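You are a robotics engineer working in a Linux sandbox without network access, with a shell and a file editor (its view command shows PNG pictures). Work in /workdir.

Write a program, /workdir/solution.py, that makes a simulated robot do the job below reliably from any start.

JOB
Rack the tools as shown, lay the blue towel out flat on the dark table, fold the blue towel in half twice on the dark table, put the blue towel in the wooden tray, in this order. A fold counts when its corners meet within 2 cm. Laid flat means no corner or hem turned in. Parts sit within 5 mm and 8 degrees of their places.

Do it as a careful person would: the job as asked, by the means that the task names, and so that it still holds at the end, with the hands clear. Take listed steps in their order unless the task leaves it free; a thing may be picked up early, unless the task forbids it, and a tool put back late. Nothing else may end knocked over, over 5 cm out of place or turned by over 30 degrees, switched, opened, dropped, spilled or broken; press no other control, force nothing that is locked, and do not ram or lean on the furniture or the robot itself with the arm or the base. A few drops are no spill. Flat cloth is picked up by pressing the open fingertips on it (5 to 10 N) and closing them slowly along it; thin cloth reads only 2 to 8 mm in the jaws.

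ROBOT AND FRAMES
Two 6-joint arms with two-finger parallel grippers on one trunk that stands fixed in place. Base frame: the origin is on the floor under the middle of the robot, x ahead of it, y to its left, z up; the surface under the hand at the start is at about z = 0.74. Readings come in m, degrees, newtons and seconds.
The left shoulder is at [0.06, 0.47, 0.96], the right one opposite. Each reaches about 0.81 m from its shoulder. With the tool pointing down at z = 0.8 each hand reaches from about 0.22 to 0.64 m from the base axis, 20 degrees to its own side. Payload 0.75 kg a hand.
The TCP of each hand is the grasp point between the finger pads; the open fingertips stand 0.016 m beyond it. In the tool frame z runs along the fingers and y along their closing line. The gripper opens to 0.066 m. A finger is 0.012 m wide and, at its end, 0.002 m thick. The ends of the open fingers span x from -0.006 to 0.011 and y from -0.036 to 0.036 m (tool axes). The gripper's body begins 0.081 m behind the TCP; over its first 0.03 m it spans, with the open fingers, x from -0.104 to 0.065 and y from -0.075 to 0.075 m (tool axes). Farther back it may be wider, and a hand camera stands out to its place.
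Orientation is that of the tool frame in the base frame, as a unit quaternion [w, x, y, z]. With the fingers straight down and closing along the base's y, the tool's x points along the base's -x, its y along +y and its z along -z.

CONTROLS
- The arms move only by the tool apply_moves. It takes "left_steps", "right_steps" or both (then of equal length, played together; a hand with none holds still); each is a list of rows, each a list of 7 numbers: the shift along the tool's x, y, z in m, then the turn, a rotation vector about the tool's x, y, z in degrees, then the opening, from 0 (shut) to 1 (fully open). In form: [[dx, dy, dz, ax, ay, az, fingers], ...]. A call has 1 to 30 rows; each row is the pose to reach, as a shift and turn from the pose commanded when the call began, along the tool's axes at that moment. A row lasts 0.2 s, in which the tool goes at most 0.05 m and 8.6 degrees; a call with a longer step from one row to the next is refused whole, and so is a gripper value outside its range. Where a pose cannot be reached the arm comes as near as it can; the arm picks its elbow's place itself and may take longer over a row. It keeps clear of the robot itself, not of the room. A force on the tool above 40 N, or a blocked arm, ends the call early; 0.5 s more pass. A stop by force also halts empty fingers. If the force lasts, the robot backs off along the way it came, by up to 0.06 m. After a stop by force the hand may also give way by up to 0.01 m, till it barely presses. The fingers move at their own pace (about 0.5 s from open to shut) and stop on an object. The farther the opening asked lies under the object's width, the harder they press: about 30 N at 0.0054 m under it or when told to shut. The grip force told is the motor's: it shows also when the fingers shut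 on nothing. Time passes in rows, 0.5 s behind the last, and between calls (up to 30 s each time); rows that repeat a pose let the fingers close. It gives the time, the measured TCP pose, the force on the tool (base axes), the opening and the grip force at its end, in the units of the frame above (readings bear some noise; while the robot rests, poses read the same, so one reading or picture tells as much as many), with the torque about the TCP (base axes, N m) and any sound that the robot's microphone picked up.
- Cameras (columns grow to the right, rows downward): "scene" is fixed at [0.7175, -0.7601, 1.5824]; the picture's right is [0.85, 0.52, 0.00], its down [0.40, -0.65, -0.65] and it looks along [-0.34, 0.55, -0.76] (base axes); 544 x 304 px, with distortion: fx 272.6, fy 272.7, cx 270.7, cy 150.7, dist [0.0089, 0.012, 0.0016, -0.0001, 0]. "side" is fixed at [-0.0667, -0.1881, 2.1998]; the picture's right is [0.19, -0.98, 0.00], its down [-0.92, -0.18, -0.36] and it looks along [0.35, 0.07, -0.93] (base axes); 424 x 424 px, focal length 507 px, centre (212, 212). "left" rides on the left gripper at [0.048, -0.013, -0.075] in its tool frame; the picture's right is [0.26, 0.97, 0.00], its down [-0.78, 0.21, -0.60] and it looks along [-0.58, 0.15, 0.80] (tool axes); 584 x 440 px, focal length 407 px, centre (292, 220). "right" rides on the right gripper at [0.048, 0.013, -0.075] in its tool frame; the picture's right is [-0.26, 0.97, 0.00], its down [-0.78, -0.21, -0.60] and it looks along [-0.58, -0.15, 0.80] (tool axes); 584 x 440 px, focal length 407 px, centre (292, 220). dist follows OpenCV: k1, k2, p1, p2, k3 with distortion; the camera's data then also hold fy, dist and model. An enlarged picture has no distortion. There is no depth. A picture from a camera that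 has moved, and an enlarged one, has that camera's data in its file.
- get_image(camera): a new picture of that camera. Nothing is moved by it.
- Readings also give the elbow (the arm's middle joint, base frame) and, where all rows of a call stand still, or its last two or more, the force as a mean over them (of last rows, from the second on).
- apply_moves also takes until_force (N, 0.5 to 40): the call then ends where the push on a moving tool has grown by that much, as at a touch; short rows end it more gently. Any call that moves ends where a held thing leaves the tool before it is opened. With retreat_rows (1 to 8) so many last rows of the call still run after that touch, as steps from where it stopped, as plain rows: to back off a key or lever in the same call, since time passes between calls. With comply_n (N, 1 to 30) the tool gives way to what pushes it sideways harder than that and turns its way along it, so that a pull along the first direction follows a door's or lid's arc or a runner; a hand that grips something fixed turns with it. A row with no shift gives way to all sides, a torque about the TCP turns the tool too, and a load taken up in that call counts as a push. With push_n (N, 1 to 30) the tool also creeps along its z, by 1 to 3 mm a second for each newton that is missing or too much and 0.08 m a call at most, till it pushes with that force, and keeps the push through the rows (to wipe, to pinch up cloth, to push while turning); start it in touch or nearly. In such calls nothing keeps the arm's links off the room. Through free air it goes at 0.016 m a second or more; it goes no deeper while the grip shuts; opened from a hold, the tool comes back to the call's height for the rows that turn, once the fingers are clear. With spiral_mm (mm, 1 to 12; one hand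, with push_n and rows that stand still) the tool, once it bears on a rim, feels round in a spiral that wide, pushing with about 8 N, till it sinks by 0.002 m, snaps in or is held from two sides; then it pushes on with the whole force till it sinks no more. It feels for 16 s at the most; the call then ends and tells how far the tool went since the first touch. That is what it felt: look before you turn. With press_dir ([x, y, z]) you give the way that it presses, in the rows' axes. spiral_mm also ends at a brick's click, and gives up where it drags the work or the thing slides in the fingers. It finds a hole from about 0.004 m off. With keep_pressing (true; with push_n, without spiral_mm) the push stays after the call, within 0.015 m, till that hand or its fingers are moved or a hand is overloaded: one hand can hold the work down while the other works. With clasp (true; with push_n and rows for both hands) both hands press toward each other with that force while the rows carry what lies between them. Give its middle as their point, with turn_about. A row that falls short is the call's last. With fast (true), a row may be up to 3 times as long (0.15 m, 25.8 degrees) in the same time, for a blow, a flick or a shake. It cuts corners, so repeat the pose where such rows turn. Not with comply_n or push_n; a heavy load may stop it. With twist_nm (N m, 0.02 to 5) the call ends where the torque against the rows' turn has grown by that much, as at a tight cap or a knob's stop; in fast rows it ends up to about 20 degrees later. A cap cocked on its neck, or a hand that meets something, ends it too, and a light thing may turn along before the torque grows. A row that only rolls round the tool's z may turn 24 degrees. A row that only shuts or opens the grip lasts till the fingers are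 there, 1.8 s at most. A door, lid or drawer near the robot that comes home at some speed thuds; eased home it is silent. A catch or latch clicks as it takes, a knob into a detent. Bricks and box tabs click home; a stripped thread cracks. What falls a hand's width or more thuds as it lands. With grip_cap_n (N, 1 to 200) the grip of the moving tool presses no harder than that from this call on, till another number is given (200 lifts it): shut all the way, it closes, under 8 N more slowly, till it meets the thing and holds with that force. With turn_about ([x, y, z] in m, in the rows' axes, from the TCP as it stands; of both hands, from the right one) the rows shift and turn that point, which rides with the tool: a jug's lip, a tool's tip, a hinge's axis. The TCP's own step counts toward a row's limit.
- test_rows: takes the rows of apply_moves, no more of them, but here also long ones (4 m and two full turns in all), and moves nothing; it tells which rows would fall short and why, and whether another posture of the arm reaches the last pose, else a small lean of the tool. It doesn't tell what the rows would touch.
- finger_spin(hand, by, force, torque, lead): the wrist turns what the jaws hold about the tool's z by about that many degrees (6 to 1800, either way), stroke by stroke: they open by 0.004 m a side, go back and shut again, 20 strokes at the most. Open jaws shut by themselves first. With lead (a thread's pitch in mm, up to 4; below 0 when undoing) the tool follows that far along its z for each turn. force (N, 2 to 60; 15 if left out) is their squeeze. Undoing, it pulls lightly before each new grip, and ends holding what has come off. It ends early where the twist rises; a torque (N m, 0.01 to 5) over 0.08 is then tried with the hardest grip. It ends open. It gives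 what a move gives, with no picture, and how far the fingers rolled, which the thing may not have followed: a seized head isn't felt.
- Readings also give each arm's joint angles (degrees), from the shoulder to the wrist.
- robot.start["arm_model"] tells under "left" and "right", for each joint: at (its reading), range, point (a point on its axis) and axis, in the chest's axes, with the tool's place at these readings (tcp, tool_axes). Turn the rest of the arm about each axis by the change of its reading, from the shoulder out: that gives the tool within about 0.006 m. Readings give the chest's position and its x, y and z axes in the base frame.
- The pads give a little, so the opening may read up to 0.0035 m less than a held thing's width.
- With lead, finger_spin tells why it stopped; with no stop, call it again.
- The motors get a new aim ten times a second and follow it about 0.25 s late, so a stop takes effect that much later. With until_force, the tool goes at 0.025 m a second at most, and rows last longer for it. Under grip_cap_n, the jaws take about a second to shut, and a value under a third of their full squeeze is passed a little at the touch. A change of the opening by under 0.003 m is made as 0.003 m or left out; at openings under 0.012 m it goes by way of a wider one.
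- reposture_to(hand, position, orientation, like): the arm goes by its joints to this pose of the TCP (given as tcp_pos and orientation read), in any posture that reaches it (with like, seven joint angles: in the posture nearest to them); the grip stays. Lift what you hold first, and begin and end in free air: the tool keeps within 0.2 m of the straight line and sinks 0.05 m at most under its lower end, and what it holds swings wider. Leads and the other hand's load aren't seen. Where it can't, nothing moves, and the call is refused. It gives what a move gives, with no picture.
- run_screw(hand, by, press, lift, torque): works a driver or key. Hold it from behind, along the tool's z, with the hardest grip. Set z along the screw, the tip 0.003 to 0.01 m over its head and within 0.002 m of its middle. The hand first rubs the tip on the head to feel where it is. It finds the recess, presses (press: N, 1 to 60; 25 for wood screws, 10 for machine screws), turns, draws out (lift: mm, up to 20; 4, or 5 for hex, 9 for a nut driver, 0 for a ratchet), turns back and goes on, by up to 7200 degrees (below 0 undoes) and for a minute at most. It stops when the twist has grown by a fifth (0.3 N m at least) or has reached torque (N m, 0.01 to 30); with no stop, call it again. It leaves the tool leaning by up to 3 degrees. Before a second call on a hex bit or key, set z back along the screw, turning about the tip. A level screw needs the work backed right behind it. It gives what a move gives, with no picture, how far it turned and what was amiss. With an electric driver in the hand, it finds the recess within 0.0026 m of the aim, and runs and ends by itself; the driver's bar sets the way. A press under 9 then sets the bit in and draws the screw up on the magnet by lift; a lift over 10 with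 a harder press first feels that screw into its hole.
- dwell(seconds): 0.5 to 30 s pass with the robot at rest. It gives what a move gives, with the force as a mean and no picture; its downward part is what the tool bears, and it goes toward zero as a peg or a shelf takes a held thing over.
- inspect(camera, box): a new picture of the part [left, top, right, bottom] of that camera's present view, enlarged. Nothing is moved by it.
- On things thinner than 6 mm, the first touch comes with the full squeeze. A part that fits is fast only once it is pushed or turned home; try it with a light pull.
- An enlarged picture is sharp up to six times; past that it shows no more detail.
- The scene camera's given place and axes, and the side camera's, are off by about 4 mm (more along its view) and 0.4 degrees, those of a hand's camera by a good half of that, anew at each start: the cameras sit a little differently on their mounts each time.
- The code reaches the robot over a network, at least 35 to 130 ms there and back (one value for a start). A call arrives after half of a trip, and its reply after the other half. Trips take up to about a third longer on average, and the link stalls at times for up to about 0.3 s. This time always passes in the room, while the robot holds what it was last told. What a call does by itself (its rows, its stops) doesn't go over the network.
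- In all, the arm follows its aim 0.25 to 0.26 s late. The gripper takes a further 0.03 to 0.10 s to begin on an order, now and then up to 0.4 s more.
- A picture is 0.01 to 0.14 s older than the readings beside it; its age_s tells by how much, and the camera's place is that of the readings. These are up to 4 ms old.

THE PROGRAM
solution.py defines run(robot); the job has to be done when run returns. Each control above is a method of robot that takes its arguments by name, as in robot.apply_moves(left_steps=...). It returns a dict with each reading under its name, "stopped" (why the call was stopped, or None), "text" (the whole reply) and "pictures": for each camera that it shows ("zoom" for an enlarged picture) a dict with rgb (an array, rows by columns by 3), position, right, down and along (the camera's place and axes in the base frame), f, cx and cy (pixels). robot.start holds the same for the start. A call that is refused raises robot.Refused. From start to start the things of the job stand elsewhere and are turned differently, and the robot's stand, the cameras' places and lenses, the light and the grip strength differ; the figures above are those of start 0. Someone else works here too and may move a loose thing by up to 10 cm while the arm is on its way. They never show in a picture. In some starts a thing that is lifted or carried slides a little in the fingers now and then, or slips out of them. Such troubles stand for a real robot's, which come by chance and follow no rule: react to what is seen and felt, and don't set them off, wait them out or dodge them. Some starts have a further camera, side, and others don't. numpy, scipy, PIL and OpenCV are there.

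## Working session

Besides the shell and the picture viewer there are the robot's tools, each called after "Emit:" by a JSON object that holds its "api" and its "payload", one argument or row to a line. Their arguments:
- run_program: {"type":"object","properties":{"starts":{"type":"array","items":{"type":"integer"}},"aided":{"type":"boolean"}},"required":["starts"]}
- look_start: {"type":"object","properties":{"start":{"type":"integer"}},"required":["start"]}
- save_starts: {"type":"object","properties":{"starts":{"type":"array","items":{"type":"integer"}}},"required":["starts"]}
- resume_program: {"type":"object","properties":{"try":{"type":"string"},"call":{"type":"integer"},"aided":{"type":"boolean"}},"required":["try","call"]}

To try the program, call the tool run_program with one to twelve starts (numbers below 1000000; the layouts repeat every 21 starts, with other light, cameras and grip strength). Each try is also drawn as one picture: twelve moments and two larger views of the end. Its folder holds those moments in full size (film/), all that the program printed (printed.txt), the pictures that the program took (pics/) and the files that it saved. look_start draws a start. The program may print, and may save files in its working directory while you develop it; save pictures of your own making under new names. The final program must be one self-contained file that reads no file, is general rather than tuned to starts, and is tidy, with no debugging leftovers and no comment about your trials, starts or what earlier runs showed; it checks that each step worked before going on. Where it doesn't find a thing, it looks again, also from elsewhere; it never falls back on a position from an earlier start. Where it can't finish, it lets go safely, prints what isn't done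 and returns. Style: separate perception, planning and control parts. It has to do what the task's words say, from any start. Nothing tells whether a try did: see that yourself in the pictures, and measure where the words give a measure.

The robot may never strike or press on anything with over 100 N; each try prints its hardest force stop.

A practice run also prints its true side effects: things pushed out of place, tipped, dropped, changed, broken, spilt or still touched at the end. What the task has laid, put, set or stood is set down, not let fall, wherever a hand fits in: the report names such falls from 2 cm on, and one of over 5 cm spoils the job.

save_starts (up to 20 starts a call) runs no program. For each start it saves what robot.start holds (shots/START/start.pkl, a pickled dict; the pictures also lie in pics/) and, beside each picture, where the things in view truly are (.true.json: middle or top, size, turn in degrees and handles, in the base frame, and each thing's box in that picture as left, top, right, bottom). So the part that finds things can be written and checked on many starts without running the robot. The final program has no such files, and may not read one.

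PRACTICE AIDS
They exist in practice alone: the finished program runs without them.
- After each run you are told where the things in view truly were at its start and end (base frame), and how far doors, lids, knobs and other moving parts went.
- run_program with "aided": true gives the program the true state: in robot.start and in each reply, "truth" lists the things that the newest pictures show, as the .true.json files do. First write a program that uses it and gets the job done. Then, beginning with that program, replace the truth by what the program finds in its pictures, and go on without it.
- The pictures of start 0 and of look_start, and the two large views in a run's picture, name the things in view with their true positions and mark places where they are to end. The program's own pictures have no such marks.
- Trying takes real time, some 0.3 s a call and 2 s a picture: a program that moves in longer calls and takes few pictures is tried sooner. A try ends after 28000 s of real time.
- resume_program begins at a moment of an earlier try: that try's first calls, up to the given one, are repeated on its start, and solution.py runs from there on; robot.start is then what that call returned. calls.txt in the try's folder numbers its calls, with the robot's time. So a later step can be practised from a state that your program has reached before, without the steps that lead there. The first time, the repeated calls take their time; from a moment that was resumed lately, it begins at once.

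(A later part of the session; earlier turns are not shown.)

```bash
cd /workdir; for s in 102 105 110; do echo "== $s"; grep -E "HOP|packet edge|scooped|\] tray" runs/069_start$s/o.txt | sed 's/array//g; s/open.*max/max/' | cut -c1-150; done
```

```text
== 102
[390 644s] HOP C 1 False [297  -6 743] [298  -9 745] [307  -7 741] [301  -8 741] max 10
[393 649s] packet edge [ 0.4812 -0.0803] -0.0023593739420175557 21
[408 669s] scooped 0.0033 8.2 [290  -3 743] [297  -6 745] [300  -4 741] [293  -6 741] max 10
[417 685s] HOP D 0 False [299 -13 743] [312 -15 745] [309 -12 741] [303 -14 741] max 13
[420 691s] packet edge [ 0.4842 -0.0749] -0.001981933116912842 13
[437 708s] scooped 0.0 19.2 [300 -13 743] [313 -15 745] [309 -12 741] [303 -14 741] max 13
[445 722s] HOP E 1 False [300 -13 743] [313 -15 745] [309 -12 741] [303 -14 741] max 13
[448 728s] packet edge [ 0.4874 -0.0908] -0.0014785141497850422 21
[463 742s] scooped 0.0 18.4 [300 -13 743] [312 -15 745] [309 -12 741] [303 -14 741] max 12
[471 756s] HOP F 0 False [300 -13 743] [313 -15 745] [309 -12 741] [303 -14 741] max 13
[474 762s] packet edge [ 0.4858 -0.0675] -0.0006318357586860661 13
[491 779s] scooped 0.0 18.6 [299 -13 743] [312 -14 745] [309 -12 741] [302 -14 741] max 13
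[501 796s] tray est-true [-1.7  2.7  0. ] tilt 0.0/0
[501 796s] HOP A 1 True [299 -13 743] [312 -14 745] [309 -12 741] [302 -14 741] max 13
[504 801s] packet edge [ 0.4858 -0.0788] 0.00028125151991844136 21
[519 820s] scooped 0.0022 9.1 [299 -14 743] [324 -16 747] [309 -12 741] [302 -14 741] max 25
[530 838s] tray est-true [-1.7  2.8  0. ] tilt 0.0/0
[530 838s] HOP B 0 True [329 -16 743] [354 -16 746] [339 -13 741] [333 -16 741] max 25
[533 844s] packet edge [ 0.5103 -0.0789] 0.00023169025778770405 16
[548 865s] scooped 0.0062 10.1 [323 -15 742] [353 -16 747] [333 -11 741] [327 -13 741] max 30
[552 873s] tray 0.0048 [434 -75 773] [463 -78 824] [ 459 -107  753] [450 -87 745] max 81
[555 879s] tray [ 431 -274  756] [ 459 -322  749] [ 462 -261  747] [ 443 -247  748] max 77
== 105
[261 419s] HOP C 0 False [297 -12 741] [277 -43 742] [278 -42 744] [286 -32 747] max 37
[263 422s] packet edge [ 0.4785 -0.088 ] -0.00010497912764549297 11
[278 437s] scooped 0.0032 20.7 [299 -11 741] [280 -41 742] [280 -40 744] [288 -30 747] max 36
[287 453s] HOP D 1 False [321  -4 741] [301 -34 742] [302 -33 744] [310 -24 747] max 36
[290 459s] packet edge [ 0.5008 -0.0763] -0.0014677722752094273 21
[307 475s] scooped 0.0 17.0 [321  -4 741] [301 -34 742] [302 -33 744] [310 -24 747] max 36
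[315 490s] HOP E 0 False [321  -4 741] [301 -34 742] [302 -33 744] [310 -24 747] max 36
[318 496s] packet edge [ 0.5023 -0.0946] -0.00011523298919200939 13
[333 511s] scooped 0.0052 20.5 [312   0 741] [291 -30 742] [292 -31 744] [311 -22 749] max 37
[342 527s] HOP F 1 False [323 -12 741] [305 -44 742] [307 -46 744] [329 -34 749] max 38
[345 533s] packet edge [ 0.5079 -0.0682] 0.0005488298088312145 21
[362 549s] scooped 0.0 25.8 [322 -12 741] [304 -44 742] [305 -47 744] [328 -34 749] max 39
[370 563s] HOP A 0 False [322 -12 741] [304 -44 743] [306 -47 744] [328 -34 749] max 39
[373 569s] packet edge [ 0.5083 -0.0788] 6.250061094760853e-05 16
[388 584s] scooped 0.0 18.1 [324 -13 741] [306 -45 742] [308 -47 744] [330 -34 750] max 38
[396 598s] HOP B 1 False [328 -13 741] [311 -45 743] [313 -48 744] [335 -34 750] max 38
[399 604s] packet edge [ 0.5163 -0.0862] -0.0013281241804361348 21
[414 620s] scooped 0.0038 20.4 [316 -10 741] [298 -42 743] [300 -47 744] [330 -32 748] max 40
[423 636s] HOP C 1 False [333 -12 741] [316 -44 743] [318 -49 744] [349 -33 747] max 40
[426 642s] packet edge [ 0.5228 -0.0685] -0.002984373345971108 26
[441 657s] scooped 0.0 20.6 [340 -11 741] [322 -42 743] [324 -47 744] [354 -32 747] max 40
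[449 671s] HOP D 0 False [351  -9 741] [333 -41 743] [335 -45 744] [365 -31 747] max 40
[452 677s] packet edge [ 0.5323 -0.0888] 0.0006083990633487697 21
[469 695s] scooped 0.0 0.0 [351  -9 741] [333 -41 743] [335 -45 744] [365 -31 747] max 40
[477 709s] HOP E 1 False [351  -9 741] [333 -41 743] [335 -45 744] [365 -31 747] max 40
[480 715s] packet edge [ 0.5383 -0.0814] -0.0014999997615814213 26
[495 731s] scooped 0.0029 20.1 [338  -9 741] [320 -41 743] [322 -46 744] [354 -30 747] max 40
[504 747s] HOP F 0 False [359  -9 741] [340 -41 744] [343 -46 744] [382 -24 746] max 45
[507 753s] packet edge [ 0.5413 -0.0989] -0.0039865714311599736 21
[524 770s] scooped 0.0 5.6 [359  -9 741] [340 -41 744] [343 -46 745] [382 -24 745] max 45
[534 787s] tray est-true [ 3.1 -1.9  0. ] tilt 0.0/0
[534 787s] HOP A 1 True [359  -9 741] [340 -41 744] [343 -45 744] [382 -24 745] max 45
[537 794s] packet edge [ 0.5458 -0.0756] -0.0006445296853780751 32
[552 809s] scooped 0.0 0.0 [358  -9 741] [340 -40 744] [342 -45 745] [381 -24 745] max 44
[562 826s] tray est-true [ 3. -2.  0.] tilt 0.0/0
[562 826s] HOP B 0 True [358  -9 741] [340 -40 744] [342 -45 745] [381 -24 745] max 44
[565 833s] packet edge [ 0.5383 -0.0872] 0.00025488391518592793 26
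[580 849s] scooped 0.0029 20.2 [346  -6 741] [326 -38 744] [328 -43 744] [367 -22 745] max 44
[588 864s] tray est-true [ 3.2 -1.7  0. ] tilt 0.0/0
[588 864s] HOP C 0 True [362  -9 741] [342 -40 743] [345 -45 744] [386 -23 746] max 47
[590 868s] packet edge [ 0.5439 -0.0966] -0.004499999321997166 21
== 110
[404 718s] HOP D 0 False [280 -15 741] [292  -8 741] [299   2 745] [281 -19 749] max 28
[407 724s] packet edge [ 0.4792 -0.079 ] -0.0002656248211860661 13
[424 743s] scooped 0.0 7.2 [280 -15 741] [292  -8 741] [299   2 745] [281 -19 749] max 28
[432 757s] HOP E 1 False [280 -15 741] [292  -8 741] [299   2 745] [281 -19 749] max 28
[435 763s] packet edge [ 0.477  -0.0718] 0.0012680678814649578 21
[450 779s] scooped 0.0038 27.9 [284 -14 741] [295  -7 742] [325  -2 743] [288 -18 749] max 43
[461 798s] tray est-true [-1.3 -1.3  0. ] tilt 0.0/0
[461 798s] HOP F 0 True [301 -16 741] [312  -9 742] [359  13 745] [306 -22 749] max 65
[464 804s] packet edge [ 0.4872 -0.087 ] -0.004812499023973942 13
[481 821s] scooped 0.0 17.8 [301 -16 741] [312  -9 742] [356  17 744] [305 -22 749] max 64
[491 837s] tray est-true [-1.2 -1.3  0. ] tilt 0.0/0
[491 837s] HOP A 1 True [301 -16 741] [312  -9 742] [356  17 745] [305 -22 749] max 64
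[494 844s] packet edge [ 0.496  -0.0629] -0.001989745050668717 21
[509 858s] scooped 0.0019 27.5 [298 -16 741] [310  -9 742] [352  19 747] [302 -22 749] max 65
[520 877s] tray est-true [-1.3 -1.2  0. ] tilt 0.0/0
[520 877s] HOP B 0 True [303 -17 741] [314 -10 741] [357  18 746] [307 -22 749] max 65
```

```bash
cd /workdir; wc -l src/*.py; cat src/r_towel.py
```

```text
   302 src/a_geometry.py
   224 src/b_views.py
   117 src/c_things.py
   190 src/d_thing_sight.py
   263 src/e_towel_sight.py
   174 src/g_planning.py
   191 src/h_towel_plan.py
    96 src/i_rack_plan.py
   279 src/m_control.py
   105 src/p_survey.py
   272 src/q_rack.py
   552 src/r_towel.py
    50 src/z_job.py
  2815 total
# ======================================================================================
# Control: the towel
# ======================================================================================

TOWEL_SEARCH = np.array([(0.62, -0.35), (0.42, -0.10), (0.40, -0.45), (0.62, 0.0), (0.42, 0.25), (0.65, -0.60)])
TOWEL_STEPS = ("lay the towel flat", "fold it in half", "fold it in half again", "put it in the tray")
STAGE_HEIGHTS = CLOTH_Z + np.array([0.0, 0.0, 0.001, 0.003, 0.009])  # of the towel's outline after so many of the steps


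class TowelWork:
    """Spreads, folds and puts away the towel."""

    def __init__(self, body, things):
        self.body, self.arms, self.planners, self.room = body, body.arms, body.planners, body.room
        self.things = things
        self.place = TOWEL_SEARCH[0]  # where it is thought to be
        self.spot = TOWEL_SEARCH[1]  # where it is to lie flat
        self.made = self.done = 0  # how many of its steps were made, and how many were seen to hold
        self.inner = {}
        self.misses = []
        self.packet_shifts = cycle((-0.005, 0.003, -0.013, 0.011, -0.001, -0.009, 0.007))

    def holds(self, hand):
        return self.arms[hand].grip == 0 and self.arms[hand].width > 0.001

    def park(self, *hands):
        goals = {}
        for hand in hands:
            model, place = self.body.models[hand], np.array([0.36, SIDE[hand] * 0.34, 1.06])
            goals[hand] = model.inverse(Pose(place, attitude(model.heading(place), 10.0)))
        self.body.travel({hand: goal for hand, goal in goals.items() if np.abs(goal - self.arms[hand].command).max() > 1.0})

    def view_from_above(self, hand, place, distance, avoid=(), pitch=10.0):
        goal = self.planners[hand].viewpoint(at_height(place, TABLE_Z), distance, pitch, avoid=avoid)
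        if goal is None:
            return None
        self.body.travel({hand: goal}, hold=2, grips={hand: MAX_OPENING})
        return self.body.look(hand)

    def view_of_place(self, target, views):
        """A view from above by the nearer hand, but rather by one that has taken few of these views."""
        hand = min(HANDS, key=lambda h: length(target - self.body.models[h].shoulder[:2]) + 0.1 * sum(v.model.hand == h for v in views))
        if length(self.arms[OTHER[hand]].pose.p[:2] - target) < 0.25:
            self.park(OTHER[hand])
        return self.view_from_above(hand, target, 0.40, [view.pose.p for view in views])

    def views_round(self, place):
        """Views of the table either side of this place, by both hands at once; else one view by the nearer hand."""
        goals = {}
        for hand in HANDS:
            spot = at_height(place + [-0.02, 0.11 * SIDE[hand]], TABLE_Z)
            if length((spot - self.body.models[hand].shoulder)[:2]) < 0.68:
                goal = self.planners[hand].viewpoint(spot, 0.45, 14.0, -20.0 * SIDE[hand], other=goals.get(OTHER[hand], False))
                goals.update({} if goal is None else {hand: goal})
        if len(goals) < 2:
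            return list(filter(None, [self.view_of_place(place, [])]))
        self.body.travel(goals, hold=2, grips=dict.fromkeys(goals, MAX_OPENING))
        return [self.body.look(hand) for hand in goals]

    def note_place(self, views):
        towel = TowelMap(views)
        if towel.found:
            self.place = towel.centre

    def first_views(self, place):
        """The folded towel is measured best in one plumb view."""
        if self.made < 3:
            return self.views_round(place)
        self.park("left")
        view = self.view_from_above("right", place, 0.42, pitch=0.0)
        return [view] if view else self.views_round(place)

    def map_towel(self):
        """Look at the towel from above till its whole outline is seen; if it is not at its last place, search the table."""
        z = STAGE_HEIGHTS[self.made]
        for place in [self.place, *TOWEL_SEARCH]:
            towel = TowelMap(self.first_views(place), z)
            if towel.found:
                break
        else:
            raise Trouble("the towel is not found")
        while len(towel.views) < 5:
            unseen = towel.unseen_rim()
            if len(unseen) < 10 and (len(towel.views) >= 2 or self.made >= 3):
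                break
            target = towel.centre if len(unseen) < 10 else (towel.centre + unseen[np.argmax(length(unseen - towel.centre))]) / 2
            view = self.view_of_place(target, towel.views)
            better = view and TowelMap(towel.views + [view], z)
            if not (better and better.found):
                break
            towel = better
        self.place = towel.centre
        note('MAP', len(towel.views), 'share %.3f misfit %.4f un %.2f' % (towel.share(), towel.misfit(towel.rectangle().size), towel.unevenness()), towel.rectangle().size, [round(c.flaw, 1) for c in towel.corners()], corners_now(self, False))  #DEV
        return towel

    def work_fingers(self, hands, openings, force, inward, **how):
        """Take the pressing fingers through these openings while the hands go so far toward their inner fingers."""
        first = self.arms[next(iter(hands))].grip
        t = (openings - first) / (openings[-1] - first + 1e-9)
        quiver = np.outer(np.arange(len(t)) % 2, np.eye(6)[5]) * 0.6 * (inward == 0)
        rows = {hand: resampled(self.arms[hand].model.straight(self.arms[hand].command, self.aim_inward(hand, inward)), t) + quiver for hand in hands}
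        self.body.play(rows, dict.fromkeys(hands, openings), **self.body.pushing(hands, force), **how)

    def inward(self, hand):
        return self.inner[hand] * unit(self.arms[hand].aim.R[:2, 1])

    def aim_inward(self, hand, distance):
        return Pose(self.arms[hand].aim.p + at_height(distance * self.inward(hand), 0.0), self.arms[hand].aim.R)

    def touch_down(self, targets, force, **how):
        """From just above the targets, press the fingertips on the cloth."""
        for height in (0.012, 0.002):
            self.body.steer({hand: raised(t, height) for hand, t in targets.items()})
        self.body.press(targets, force, 4, **how)

    def close_on_cloth(self, targets, force, anchored):
        """From just above the targets: press the open fingertips on the cloth and close them slowly along it."""
        self.touch_down(targets, force)
        for hand in targets: show(self.body, hand, 'pressed %s' % (self.arms[hand].pose.p - targets[hand].p))  #DEV
        self.work_fingers(targets, np.append(np.linspace(PINCH_OPENING, 0.0, 9)[1:], [0.0] * 3), force, anchored * PINCH_OPENING / 2, grip_cap_n=CLOTH_SQUEEZE)
        self.tighten(targets)
        note('pinched', *['%s %.1f/%.0f' % (h, self.arms[h].width * 1e3, self.arms[h].squeeze) for h in targets])  #DEV

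    def tighten(self, hands):
        """Shut again the fingers that have stopped on the cloth with too little squeeze."""
        for cap in (0.8 * CLOTH_SQUEEZE, CLOTH_SQUEEZE):
            weak = [hand for hand in hands if self.holds(hand) and self.arms[hand].squeeze < 0.5 * CLOTH_SQUEEZE]
            if weak:
                self.body.set_grips(dict.fromkeys(weak, 0.0), grip_cap_n=cap)

    def hover(self, pinches, opening=PINCH_OPENING):
        """Bring the open hands over their pinches; returns the tool poses on the cloth."""
        if pinches is None:
            note('no pinch plan')  #DEV
            raise Slip
        targets = {hand: self.body.models[hand].forward(pinch.posture) for hand, pinch in pinches.items()}
        self.inner.update({hand: pinch.inner for hand, pinch in pinches.items()})
        close = len(targets) == 2 and length(targets["left"].p - targets["right"].p) < 0.2
        for back, aside, height in [(0.02, 0.08, 0.09)] * bool(close) + [(0.0, 0.0, 0.06)]:
            self.body.travel({hand: self.body.models[hand].inverse(Pose(t.p + [-back, aside * SIDE[hand], height], t.R)) for hand, t in targets.items()},
                             hold=1, grips=dict.fromkeys(pinches, opening), gap=0.02)
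        return targets

    def pinch(self, targets, anchored=False, firmness=1.0):
        """Pinch the cloth below the hands; a hand that gets none of it tries again, with more weight on one finger."""
        self.body.settle({hand: raised(t, 0.028) for hand, t in targets.items()})
        for force, lean in ((8.0, 0.0), (10.0, 1.0), (10.0, -1.0)):
            self.close_on_cloth({hand: Pose(t.p, t.R @ turn(0, lean)) for hand, t in targets.items()}, firmness * force, anchored)
            for hand in targets: self.body.look(hand)  #DEV
            targets = {hand: t for hand, t in targets.items() if not self.holds(hand)}
            if not targets:
                return
            self.open_on_cloth(targets, anchored * PINCH_OPENING / 2)
            self.body.lift(targets, 0.04)
        self.misses += [t.p[:2] for t in targets.values()]
        raise Slip

    def plan(self, places, **how):
        busy = any(self.holds(hand) or self.arms[hand].fingertip[2] < TABLE_Z + 0.03 for hand in HANDS if hand not in places)
        return plan_pinches(self.planners, places, other=None if busy else False, **how)

    def pinch_tip(self, hand, tip, later_turn=0.0):
        self.pinch(self.hover(self.plan({hand: (tip.place + TIP_DEPTH * tip.inward, tip.inward, 0.0, later_turn)})))

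    def lower(self, hands, height, shift=np.zeros(2), floor=CLOTH_Z):
        """Bring the fingertips down to this height over the floor."""
        self.body.settle({hand: tool_at(at_height(self.arms[hand].fingertip[:2] + shift, floor + height), self.arms[hand].pose.R) for hand in hands})

    def open_on_cloth(self, hands, outward):
        """Opened while they press and go so far outward, the fingers pull their pleat smooth again."""
        self.work_fingers(hands, np.append(np.linspace(0.012, PINCH_OPENING, 7), PINCH_OPENING), 5.0, -outward, grip_cap_n=NO_CAP)

    def let_go(self, hands):
        """Open the fingers and draw them up."""
        self.body.set_grips(dict.fromkeys(hands, 0.025), grip_cap_n=NO_CAP)
        self.body.lift(hands, 0.09)

    def yaws(self, turned=0.0):
        return {hand: yaw_of(arm.aim.R) + turned for hand, arm in self.arms.items()}

    def carry(self, yaws, apart, stations, speed=0.15, hold=0, upright=False):
        """Lead the hands, so far apart from right to left, through these places of their middle and heights without a stop."""
        paths = {hand: self.arms[hand].command[None] for hand in yaws}
        for middle, height in stations:
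            starts = {hand: path[-1] for hand, path in paths.items()}
            places = {hand: at_height(np.add(middle, SIDE[hand] * apart / 2), CLOTH_Z + height) for hand in yaws}
            leg = carrying_paths(self.planners, starts, plan_holds(self.planners, places, yaws, starts, upright))
            paths = {hand: np.concatenate([path, leg[hand][1:]]) for hand, path in paths.items()}
        self.body.follow(paths, speed, hold)
        if not all(self.holds(hand) for hand in yaws):
            note('LOST')  #DEV
            raise Slip

    def holding(self):
        return [hand for hand in HANDS if self.holds(hand)]

    def grips(self):
        """The middle between the fingertips that hold the cloth, and the way from the right one to the left."""
        tips = np.array([self.arms[hand].fingertip[:2] for hand in self.holding()])
        return tips.mean(0), tips[0] - tips[-1]

    def hoist(self, drop, longest=0.0, turned=None, upright=False):
        """Lift the cloth till it hangs free, and draw it taut between the hands, to this span at the most."""
        yaws, (middle, apart) = {hand: self.yaws()[hand] for hand in self.holding()}, self.grips()
        for height, speed in ((0.05, 0.1), (drop + 0.09, 0.18)):
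            self.carry(yaws, apart, [(middle, height)], speed, upright=upright)
        span, gain = length(apart), np.inf
        while span < longest - 0.008 and gain > 0.016:
            self.carry(yaws, unit(apart) * min(span + 0.03, longest), [(middle, drop + 0.09)], hold=1)
            gain = length(self.grips()[1]) - span
            span += gain
            note('stretch', span, gain, longest)  #DEV
        turned = wrap(90.0 - bearing(apart)) if turned is None else turned
        return Hang({hand: yaw + turned for hand, yaw in yaws.items()}, span * direction(bearing(apart) + turned), drop, upright)

    def bring(self, hang, *stations, speed=0.12, hold=0, upright=False):
        self.carry(hang.yaws, hang.apart, stations, speed, hold, upright or hang.upright)

    def sway(self, hang, middle):
        """Swing the cloth to and fro, so that what lies on top of it falls down."""
        self.bring(hang, (middle, hang.drop + 0.09), speed=0.15)
        swing = 0.035 * np.append(np.tile([1.0, 0.0, -1.0, 0.0], 3), [0.0] * 3)
        aims = {hand: self.arms[hand].aim for hand in hang.yaws}
        self.body.play({hand: self.body.models[hand].inverse(Pose(aim.p + np.outer(swing, [1.0, 0.0, 0.0]), aim.R)) for hand, aim in aims.items()})

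    def lay_forward(self, hang, end, back=0.01, dip=0.05):
        """Let the cloth down before the table, so much farther back and so far below its top, and draw it over the edge to the end.

        It has to hang still first, since a corner that swings onto the table's top gets tucked under.
        """
        start, height = np.array([BEFORE_TABLE - back, end[1]]), min(hang.drop - dip, end[0] - BEFORE_TABLE - 0.10)
        self.bring(hang, (start + 0.025 * AHEAD, hang.drop + 0.075), speed=0.15, hold=2)
        self.bring(hang, (start, hang.drop + 0.055), speed=0.05, hold=5)
        note('hung', corners_now(self))  #DEV
        self.bring(hang, (start, height), speed=0.09)
        note('dipped', corners_now(self))  #DEV
        self.bring(hang, (end - (height + 0.025) * AHEAD, height))
        self.bring(hang, (end - 0.02 * AHEAD, 0.025), speed=0.10, upright=True)
        self.lower(hang.yaws, 0.007, 0.02 * AHEAD)
        note('down', corners_now(self), [(self.arms[h].fingertip[:2] * 1e3).round() for h in hang.yaws])  #DEV
        self.let_go(hang.yaws)

    def pin(self, corners, onward):
        """Press the fingertips on the cloth inside these far corners, from where the hands can go on by that shift."""
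        places = {hand: (corner - [0.02, 0.035 * SIDE[hand]], LEFTWARD, 0.0, 0.0, 45.0, False, onward) for hand, corner in corners.items()}
        targets = self.hover(self.plan(places), 0.02)
        self.body.settle({hand: raised(t, 0.028) for hand, t in targets.items()})
        self.touch_down(targets, 6.0, keep_pressing=True)

    def drag(self, corners):
        """Slide the pinned far corners to where they belong, and lift the hands."""
< truncated lines 267-307 >
...[hand].grip == 0 or self.arms[hand].fingertip[2] < TABLE_Z + 0.03:
                self.let_go([hand])
        for hand in sorted(HANDS, key=lambda hand: -self.arms[hand].fingertip[0]):
            arm = self.arms[hand]
            if self.holding() == [hand] and (arm.fingertip[2] > TABLE_Z + 0.08 or arm.fingertip[0] < TABLE_FRONT + 0.03):
                self.park(OTHER[hand])
                with suppress(Slip, Trouble):
                    for height in (max(arm.fingertip[2] - CLOTH_Z, 0.40), 0.04):
                        self.carry({hand: self.yaws()[hand]}, np.zeros(2), [(self.spot + [0.03, 0.05 * SIDE[hand]], height)])
            if arm.grip == 0:
                self.let_go([hand])

    def pick_heap(self, towel):
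        """Pinch an outer tip of the heap with the right hand, a true corner if one shows."""
        rim = towel.outline[::6]
        share, inward, _ = towel.around(rim)
        places = rim + TIP_DEPTH * inward
        cost = 12.0 * share + sum(2.0 * (length(places - miss) < 0.04) for miss in self.misses)
        cost -= sum(1.5 * (length(rim - corner.place) < 0.008) for corner in towel.corners() if corner.flaw < 1.0)
        found = self.plan({"right": (places, inward, cost)})
        if found is None:
            raise Trouble("the towel is out of reach")
        self.park("left")
        self.pinch(self.hover(found))

    def hang_and_draw(self, tip, way):
        """Let the towel hang from the right hand, then draw it over the table's edge so that its lowest tip trails."""
        arm, none = self.arms["right"], np.zeros(2)
        shoulder, here = arm.model.shoulder[:2], arm.fingertip[:2]
        entry = tip - way * (tip[0] - BEFORE_TABLE) / way[0]
        self.carry({"right": self.yaws()["right"]}, none, [(shoulder + unit(here - shoulder) * min(length(here - shoulder), 0.58), 0.458)], 0.2)
        for station in ((entry, 0.448), (entry, 0.298), (tip + 0.06 * way, 0.298), (tip + 0.38 * way, 0.033)):
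            self.carry({"right": bearing(way) + 90.0 * np.sign(self.inner["right"])}, none, [station], 0.18)
        self.lower(["right"], 0.006, 0.015 * way)

    def trailing_corner(self, target, way):
        """The far end of the towel that the right hand has drawn out, as the left hand's camera shows it."""
        views = []
        for _ in range(3):
            views.append(self.view_from_above("left", target, 0.30, [v.pose.p for v in views]))
            if views[-1] is None:
                break
            towel = TowelMap(views)
            if not towel.found:
                target = target + 0.08 * way
                continue
            target = towel.outline[np.argmax(length(towel.outline - self.arms["right"].fingertip[:2]))]
            tip = towel.tip_near(target, 0.02)
            if tip is not None:
                return towel.corner(tip)
        raise Slip

    def hold_two_points(self, towel):
        """Draw the towel out by tip after tip till it trails by its diagonal, and take the far end with the left hand."""
        tip, way = plan_lane(self.planners, self.room)
        self.pick_heap(towel)
        for least in (0.36, 0.35, 0.30, 0.28):
            self.hang_and_draw(tip, way)
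            corner = self.trailing_corner(tip + 0.03 * way, way)
            reach = length(corner.place - self.arms["right"].fingertip[:2])
            note('tip', corner, reach, corners(self.body.robot))  #DEV
            if reach > least:
                self.pinch_tip("left", corner, wrap(-90.0 - bearing(way)))
                return
            self.let_go(["right"])
            self.park("left")
            self.pinch_tip("right", corner)
        raise Slip

    def lay_doubled(self, towel):
        """Lay the towel from the ends of a diagonal, so that its other corners lie open."""
        self.hold_two_points(towel)
        hang = self.hoist(0.21, TOWEL_DIAGONAL - 2 * TIP_DEPTH - PINCH_OPENING + 0.015)
        self.sway(hang, self.spot - 0.06 * AHEAD)
        self.lay_forward(hang, self.spot + 0.10 * AHEAD)

    def lay_by_hem(self, towel):
        """Take the best open long edge by its ends, and lay the towel down from it.

        Returns False if no such edge is within reach.
        """
        hems = [hem for hem in towel.hems_from_corners() + towel.hems_on_outline() if hem.length > 0.25]
        note('hems', [(h.length, [(e.place, e.flaw) for e in h.ends]) for h in hems])  #DEV
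        for hem in sorted(hems, key=lambda h: sum(0.02 * max(end.flaw, 1.0) + 0.01 * end.place[0] for end in h.ends) - min(h.length, TOWEL_LONG - 0.015)):
            ends = dict(zip(HANDS, sorted(hem.ends, key=lambda end: -end.place[1])))
            apart = ends["left"].place - ends["right"].place
            turned = wrap(90.0 - bearing(apart))
            found = self.plan({hand: (*grip_at(end), 0.0, turned, 15.0 if end.flaw < ROUGH else 60.0) for hand, end in ends.items()}, anchored=True)
            if found is None:
                continue
            self.pinch(self.hover(found), anchored=True)
            drop = np.hypot(TOWEL_SHORT - HEM_INSET - PINCH_OPENING / 2, max(TOWEL_LONG - hem.length - 0.03, 0.0))
            hang = self.hoist(drop, length(self.grips()[1]) + max(TOWEL_LONG - length(apart), 0.0))
            self.lay_backward(hang)
            return True
        return False

    def spread(self, towel):
        """Work the towel till it lies flat, and return its map."""
        best, stalls, pulls, allowed = 0.0, 0, 0, 1.0
        for _ in range(30):
            if towel.unevenness() < allowed:
                return towel
            share = towel.share()
            allowed += 0.05 * (share > 0.94)
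            pulls = pulls + 1 if share > 0.32 and towel.outline[:, 0].min() < TABLE_FRONT + 0.003 and not pulls else 0
            with suppress(Slip, Trouble):
                if pulls:
                    self.pull_in(towel)
                else:
                    best, stalls = max(best, share), 0 if share > min(best + 0.03, 0.92) else stalls + 1
                    if not (share > 0.27 and stalls < 2 and self.lay_by_hem(towel)):
                        best, stalls = 0.0, 0
                        self.lay_doubled(towel)
            self.set_down()
            self.place = self.spot
            towel = self.map_towel()
        raise Trouble("the towel does not come to lie flat")

    def fold_sheet(self, towel):
        """Lift the flat towel by the ends of its middle stripe, and lay it with its halves on each other."""
        box = towel.rectangle()
        along, way = box.axes[0] * np.sign(box.axes[0][1]), box.axes[1]
        places = {hand: towel.middle_line(box.centre + SIDE[hand] * (box.size[0] / 2 - 0.025) * along, way) for hand in HANDS}
        targets = self.hover(self.plan({hand: (place, way) for hand, place in places.items()}, slack=0.0))
        bias = towel.middle_from_stripe(way) - TOP_SHORTER[0] * np.sign(way[0])
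        for hand, target in targets.items():
            step = way_to_stripe([self.body.look(hand)], (target.p + target.R @ FINGERTIP)[:2], way)
            note('stripe', hand, step, bias)  #DEV
            if step is not None:
                targets[hand] = Pose(target.p + at_height((step + bias) * way, 0.0), target.R)
        self.pinch(targets)
        fold = np.array([FIRST_FOLD_X, self.spot[1]])
        self.made, self.place = 2, fold - TOWEL_SHORT / 4 * AHEAD
        self.lay_forward(self.hoist((TOWEL_SHORT - PINCH_OPENING) / 2), fold - PINCH_OPENING / 2 * AHEAD)

    def take_ridge(self, far, drawn, surface):
        """Draw the far hand's pinch to that pose and close the other hand on the ridge over the surface; raise it higher for each new try."""
        near = OTHER[far]
        for lift, height in RIDGE_HEIGHTS:
            self.body.steer({far: raised(drawn, lift)}, 0.04)
            for above in (0.007, 0.0):
                self.body.steer({near: raised(surface, height + above)})
            miss(self.body, near, raised(surface, height));self.body.look(near)  #DEV
            self.body.set_grips({near: 0.0}, 6, grip_cap_n=CLOTH_SQUEEZE)
            self.tighten([near])
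            self.body.look(near);note('ridge', *['%s %.1f/%.0f' % (h, a.width * 1e3, a.squeeze) for h, a in self.arms.items()], corners(self.body.robot), spread_of(self.body.robot))  #DEV
            if RIDGE_READING[0] < self.arms[near].width < RIDGE_READING[1] and self.holds(far):
                return
            self.body.set_grips({near: PINCH_OPENING}, 3)
            self.body.lift([near], 0.012)
        raise Slip

    def fold_strip(self, towel):
        """Lift the strip by both ends of its middle line, and lay it with its halves on each other.

        Only a pinch at the closed side gets both layers. It raises a ridge across the strip, which the other hand then takes.
        """
        box = towel.rectangle()
        way, outward = box.axes[0], box.axes[1] * np.sign(box.axes[1][0])
        inside = [towel.middle_line(box.centre + side * (box.size[1] / 2 - 0.03) * outward, way) for side in (1.0, -1.0)]
        closed, opened = towel.edge_from(inside[0], outward), towel.edge_from(inside[1], -outward)
        far, draw, found = plan_ridge(self.planners, closed - FOLD_INSET * outward, opened + OPEN_INSET * outward)
        targets, near = self.hover(found), OTHER[far]
        note('edge', far, closed, opened, draw, [round(np.degrees(np.arccos(-t.R[2, 2]))) for t in targets.values()], [round(yaw_of(t.R)) for t in targets.values()])  #DEV
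        targets = {hand: shifted(target, TOP_SHORTER[1] * SIDE[far] * across(outward), 0.002) for hand, target in targets.items()}
        self.body.settle({hand: raised(target, 0.028) for hand, target in targets.items()})
        self.touch_down({near: targets[near]}, 6.0)
        surface = Pose(at_height(targets[near].p, self.arms[near].pose.p[2]), targets[near].R)
        note('surface', (surface.p - targets[near].p)[2])  #DEV
        self.body.lift([near], 0.02)
        self.body.settle({near: shifted(targets[near], -draw - 0.012 * outward, 0.028)})
        self.pinch({far: shifted(targets[far], -draw)}, firmness=1.2)
        self.take_ridge(far, targets[far], surface)
        fold = plan_packet(self.planners, self.room)
        self.made, self.place = 3, fold - TOWEL_LONG / 4 * AHEAD
        self.lay_forward(self.hoist((TOWEL_LONG - PINCH_OPENING) / 2, upright=True), fold - PINCH_OPENING / 2 * AHEAD, 0.02, 0.025)

    def take_packet(self, towel):
        """Take the middle of the second fold with all its layers. Returns the way out through it.

        The outer finger turns the fold up and goes down behind it, so that the jaws close on both faces of the packet.
        """
        box, arm = towel.rectangle(), self.arms["right"]
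        outward = box.axes[0] * np.sign(box.axes[0][0])
        edge = towel.edge_from(towel.middle_line(box.centre + (box.size[0] / 2 - 0.03) * outward, across(outward)), outward)
        edge = edge + next(self.packet_shifts) * across(outward)
        self.park("left")
        start = self.hover(plan_packet_grip(self.planners["right"], edge, outward), MAX_OPENING)["right"]
        step = way_to_edge(self.body.look("right"), edge, outward, STAGE_HEIGHTS[3]) or 0.0
        note('packet edge', edge, step, round(np.degrees(np.arccos(-start.R[2, 2]))))  #DEV
        edge, start = edge + step * outward, shifted(start, step * outward)
        self.body.settle({"right": raised(start, 0.028)})
        self.touch_down({"right": start}, 4.0)
        floor = CLOTH_Z + arm.pose.p[2] - start.p[2]
        miss(self.body, 'right', start)  #DEV

        def sweep(station):
            self.body.sweep("right", packet_pose(start.R, edge, outward, floor, *station), station[2])
            if station[1] > .025 or station[2] < .062 and station[0] < -.02: self.body.look("right")  #DEV

        for station in TURN_UP[1:]:
            sweep(station)
        self.body.set_grips({"right": 0.0}, 3, grip_cap_n=PACKET_SQUEEZE)
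        self.tighten(["right"])
        self.body.look("right");note('scooped', arm.width, arm.squeeze, corners(self.body.robot), spread_of(self.body.robot))  #DEV
        if not PACKET_READING[0] < arm.width < PACKET_READING[1]:
            if self.holds("right"):
                sweep(PULL_BACK)
            raise Slip
        return outward

    def find_tray(self):
        """The inside of the tray, from a new look at it."""
        if not self.things.sight_again("tray"):
            raise Trouble("the tray is not found")
        pose = self.things.poses["tray"]
        note('tray', told(self.body, 'tray', pose))  #DEV
        return Rectangle(pose.p[:2], pose.R[:2, :2].T, TRAY_INSIDE)

    def into_tray(self, towel):
        """Take the folded towel by its fold and draw it over the rim into the tray."""
        tray = self.find_tray()
        outward, way = self.take_packet(towel), -tray.axes[0] * np.sign(tray.axes[0][1])
        self.made, self.place = 4, tray.centre
        hang = self.hoist(TOWEL_LONG / 2 - 0.01, turned=wrap(bearing(way) - bearing(outward)), upright=True)
        stations = [(tray.centre + along * way, height) for along, height in TRAY_PATH]
        self.bring(hang, stations[0], speed=0.15, hold=4)
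        note('tray', self.arms['right'].width, corners_now(self), spread_of(self.body.robot))  #DEV
        self.bring(hang, *stations[1:], speed=0.10)
        self.lower(["right"], 0.008, 0.008 * way, TABLE_Z + 0.008)
        note('tray', corners_now(self), spread_of(self.body.robot))  #DEV
        self.let_go(["right"])

    def confirmed(self, towel, leeway):
        """How many of the steps the map shows to hold, of those that were made."""
        if self.made == 4 and towel.is_folded(2, leeway + 0.002) and towel.lies_in(self.find_tray()):
            return 4
        if self.made >= 3 and towel.is_folded(2, leeway) and abs(towel.rectangle().axes[0] @ AHEAD) > 0.8:
            return 3
        return 2 if self.made >= 2 and towel.is_folded(1, leeway) else 0

    def fold_and_store(self):
        """Do the steps in their order. If a map shows that one has gone wrong, the towel is spread anew."""
        self.spot, leeway = plan_spot(self.planners, self.room), 0.0
        for _ in range(40):
            towel = self.map_towel()
            self.done = self.confirmed(towel, leeway)
            note('STAGE', self.made, self.done, towel.rectangle().size, 'misfit %.4f' % towel.misfit(FOLDED_SIZES[1 + (self.made > 2)]), spread_of(self.body.robot))  #DEV
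            if self.done == len(TOWEL_STEPS):
                return
            if self.done == 0:
                leeway, self.made = leeway + 0.0007 * (self.made > 1), 0
                towel, self.done = self.spread(towel), 1
                note('FLAT')  #DEV
            self.made = self.done
            with suppress(Slip, Trouble):
                (self.fold_sheet, self.fold_strip, self.into_tray)[self.done - 1](towel)
            self.set_down()
        raise Trouble("the folds do not come out true")
```

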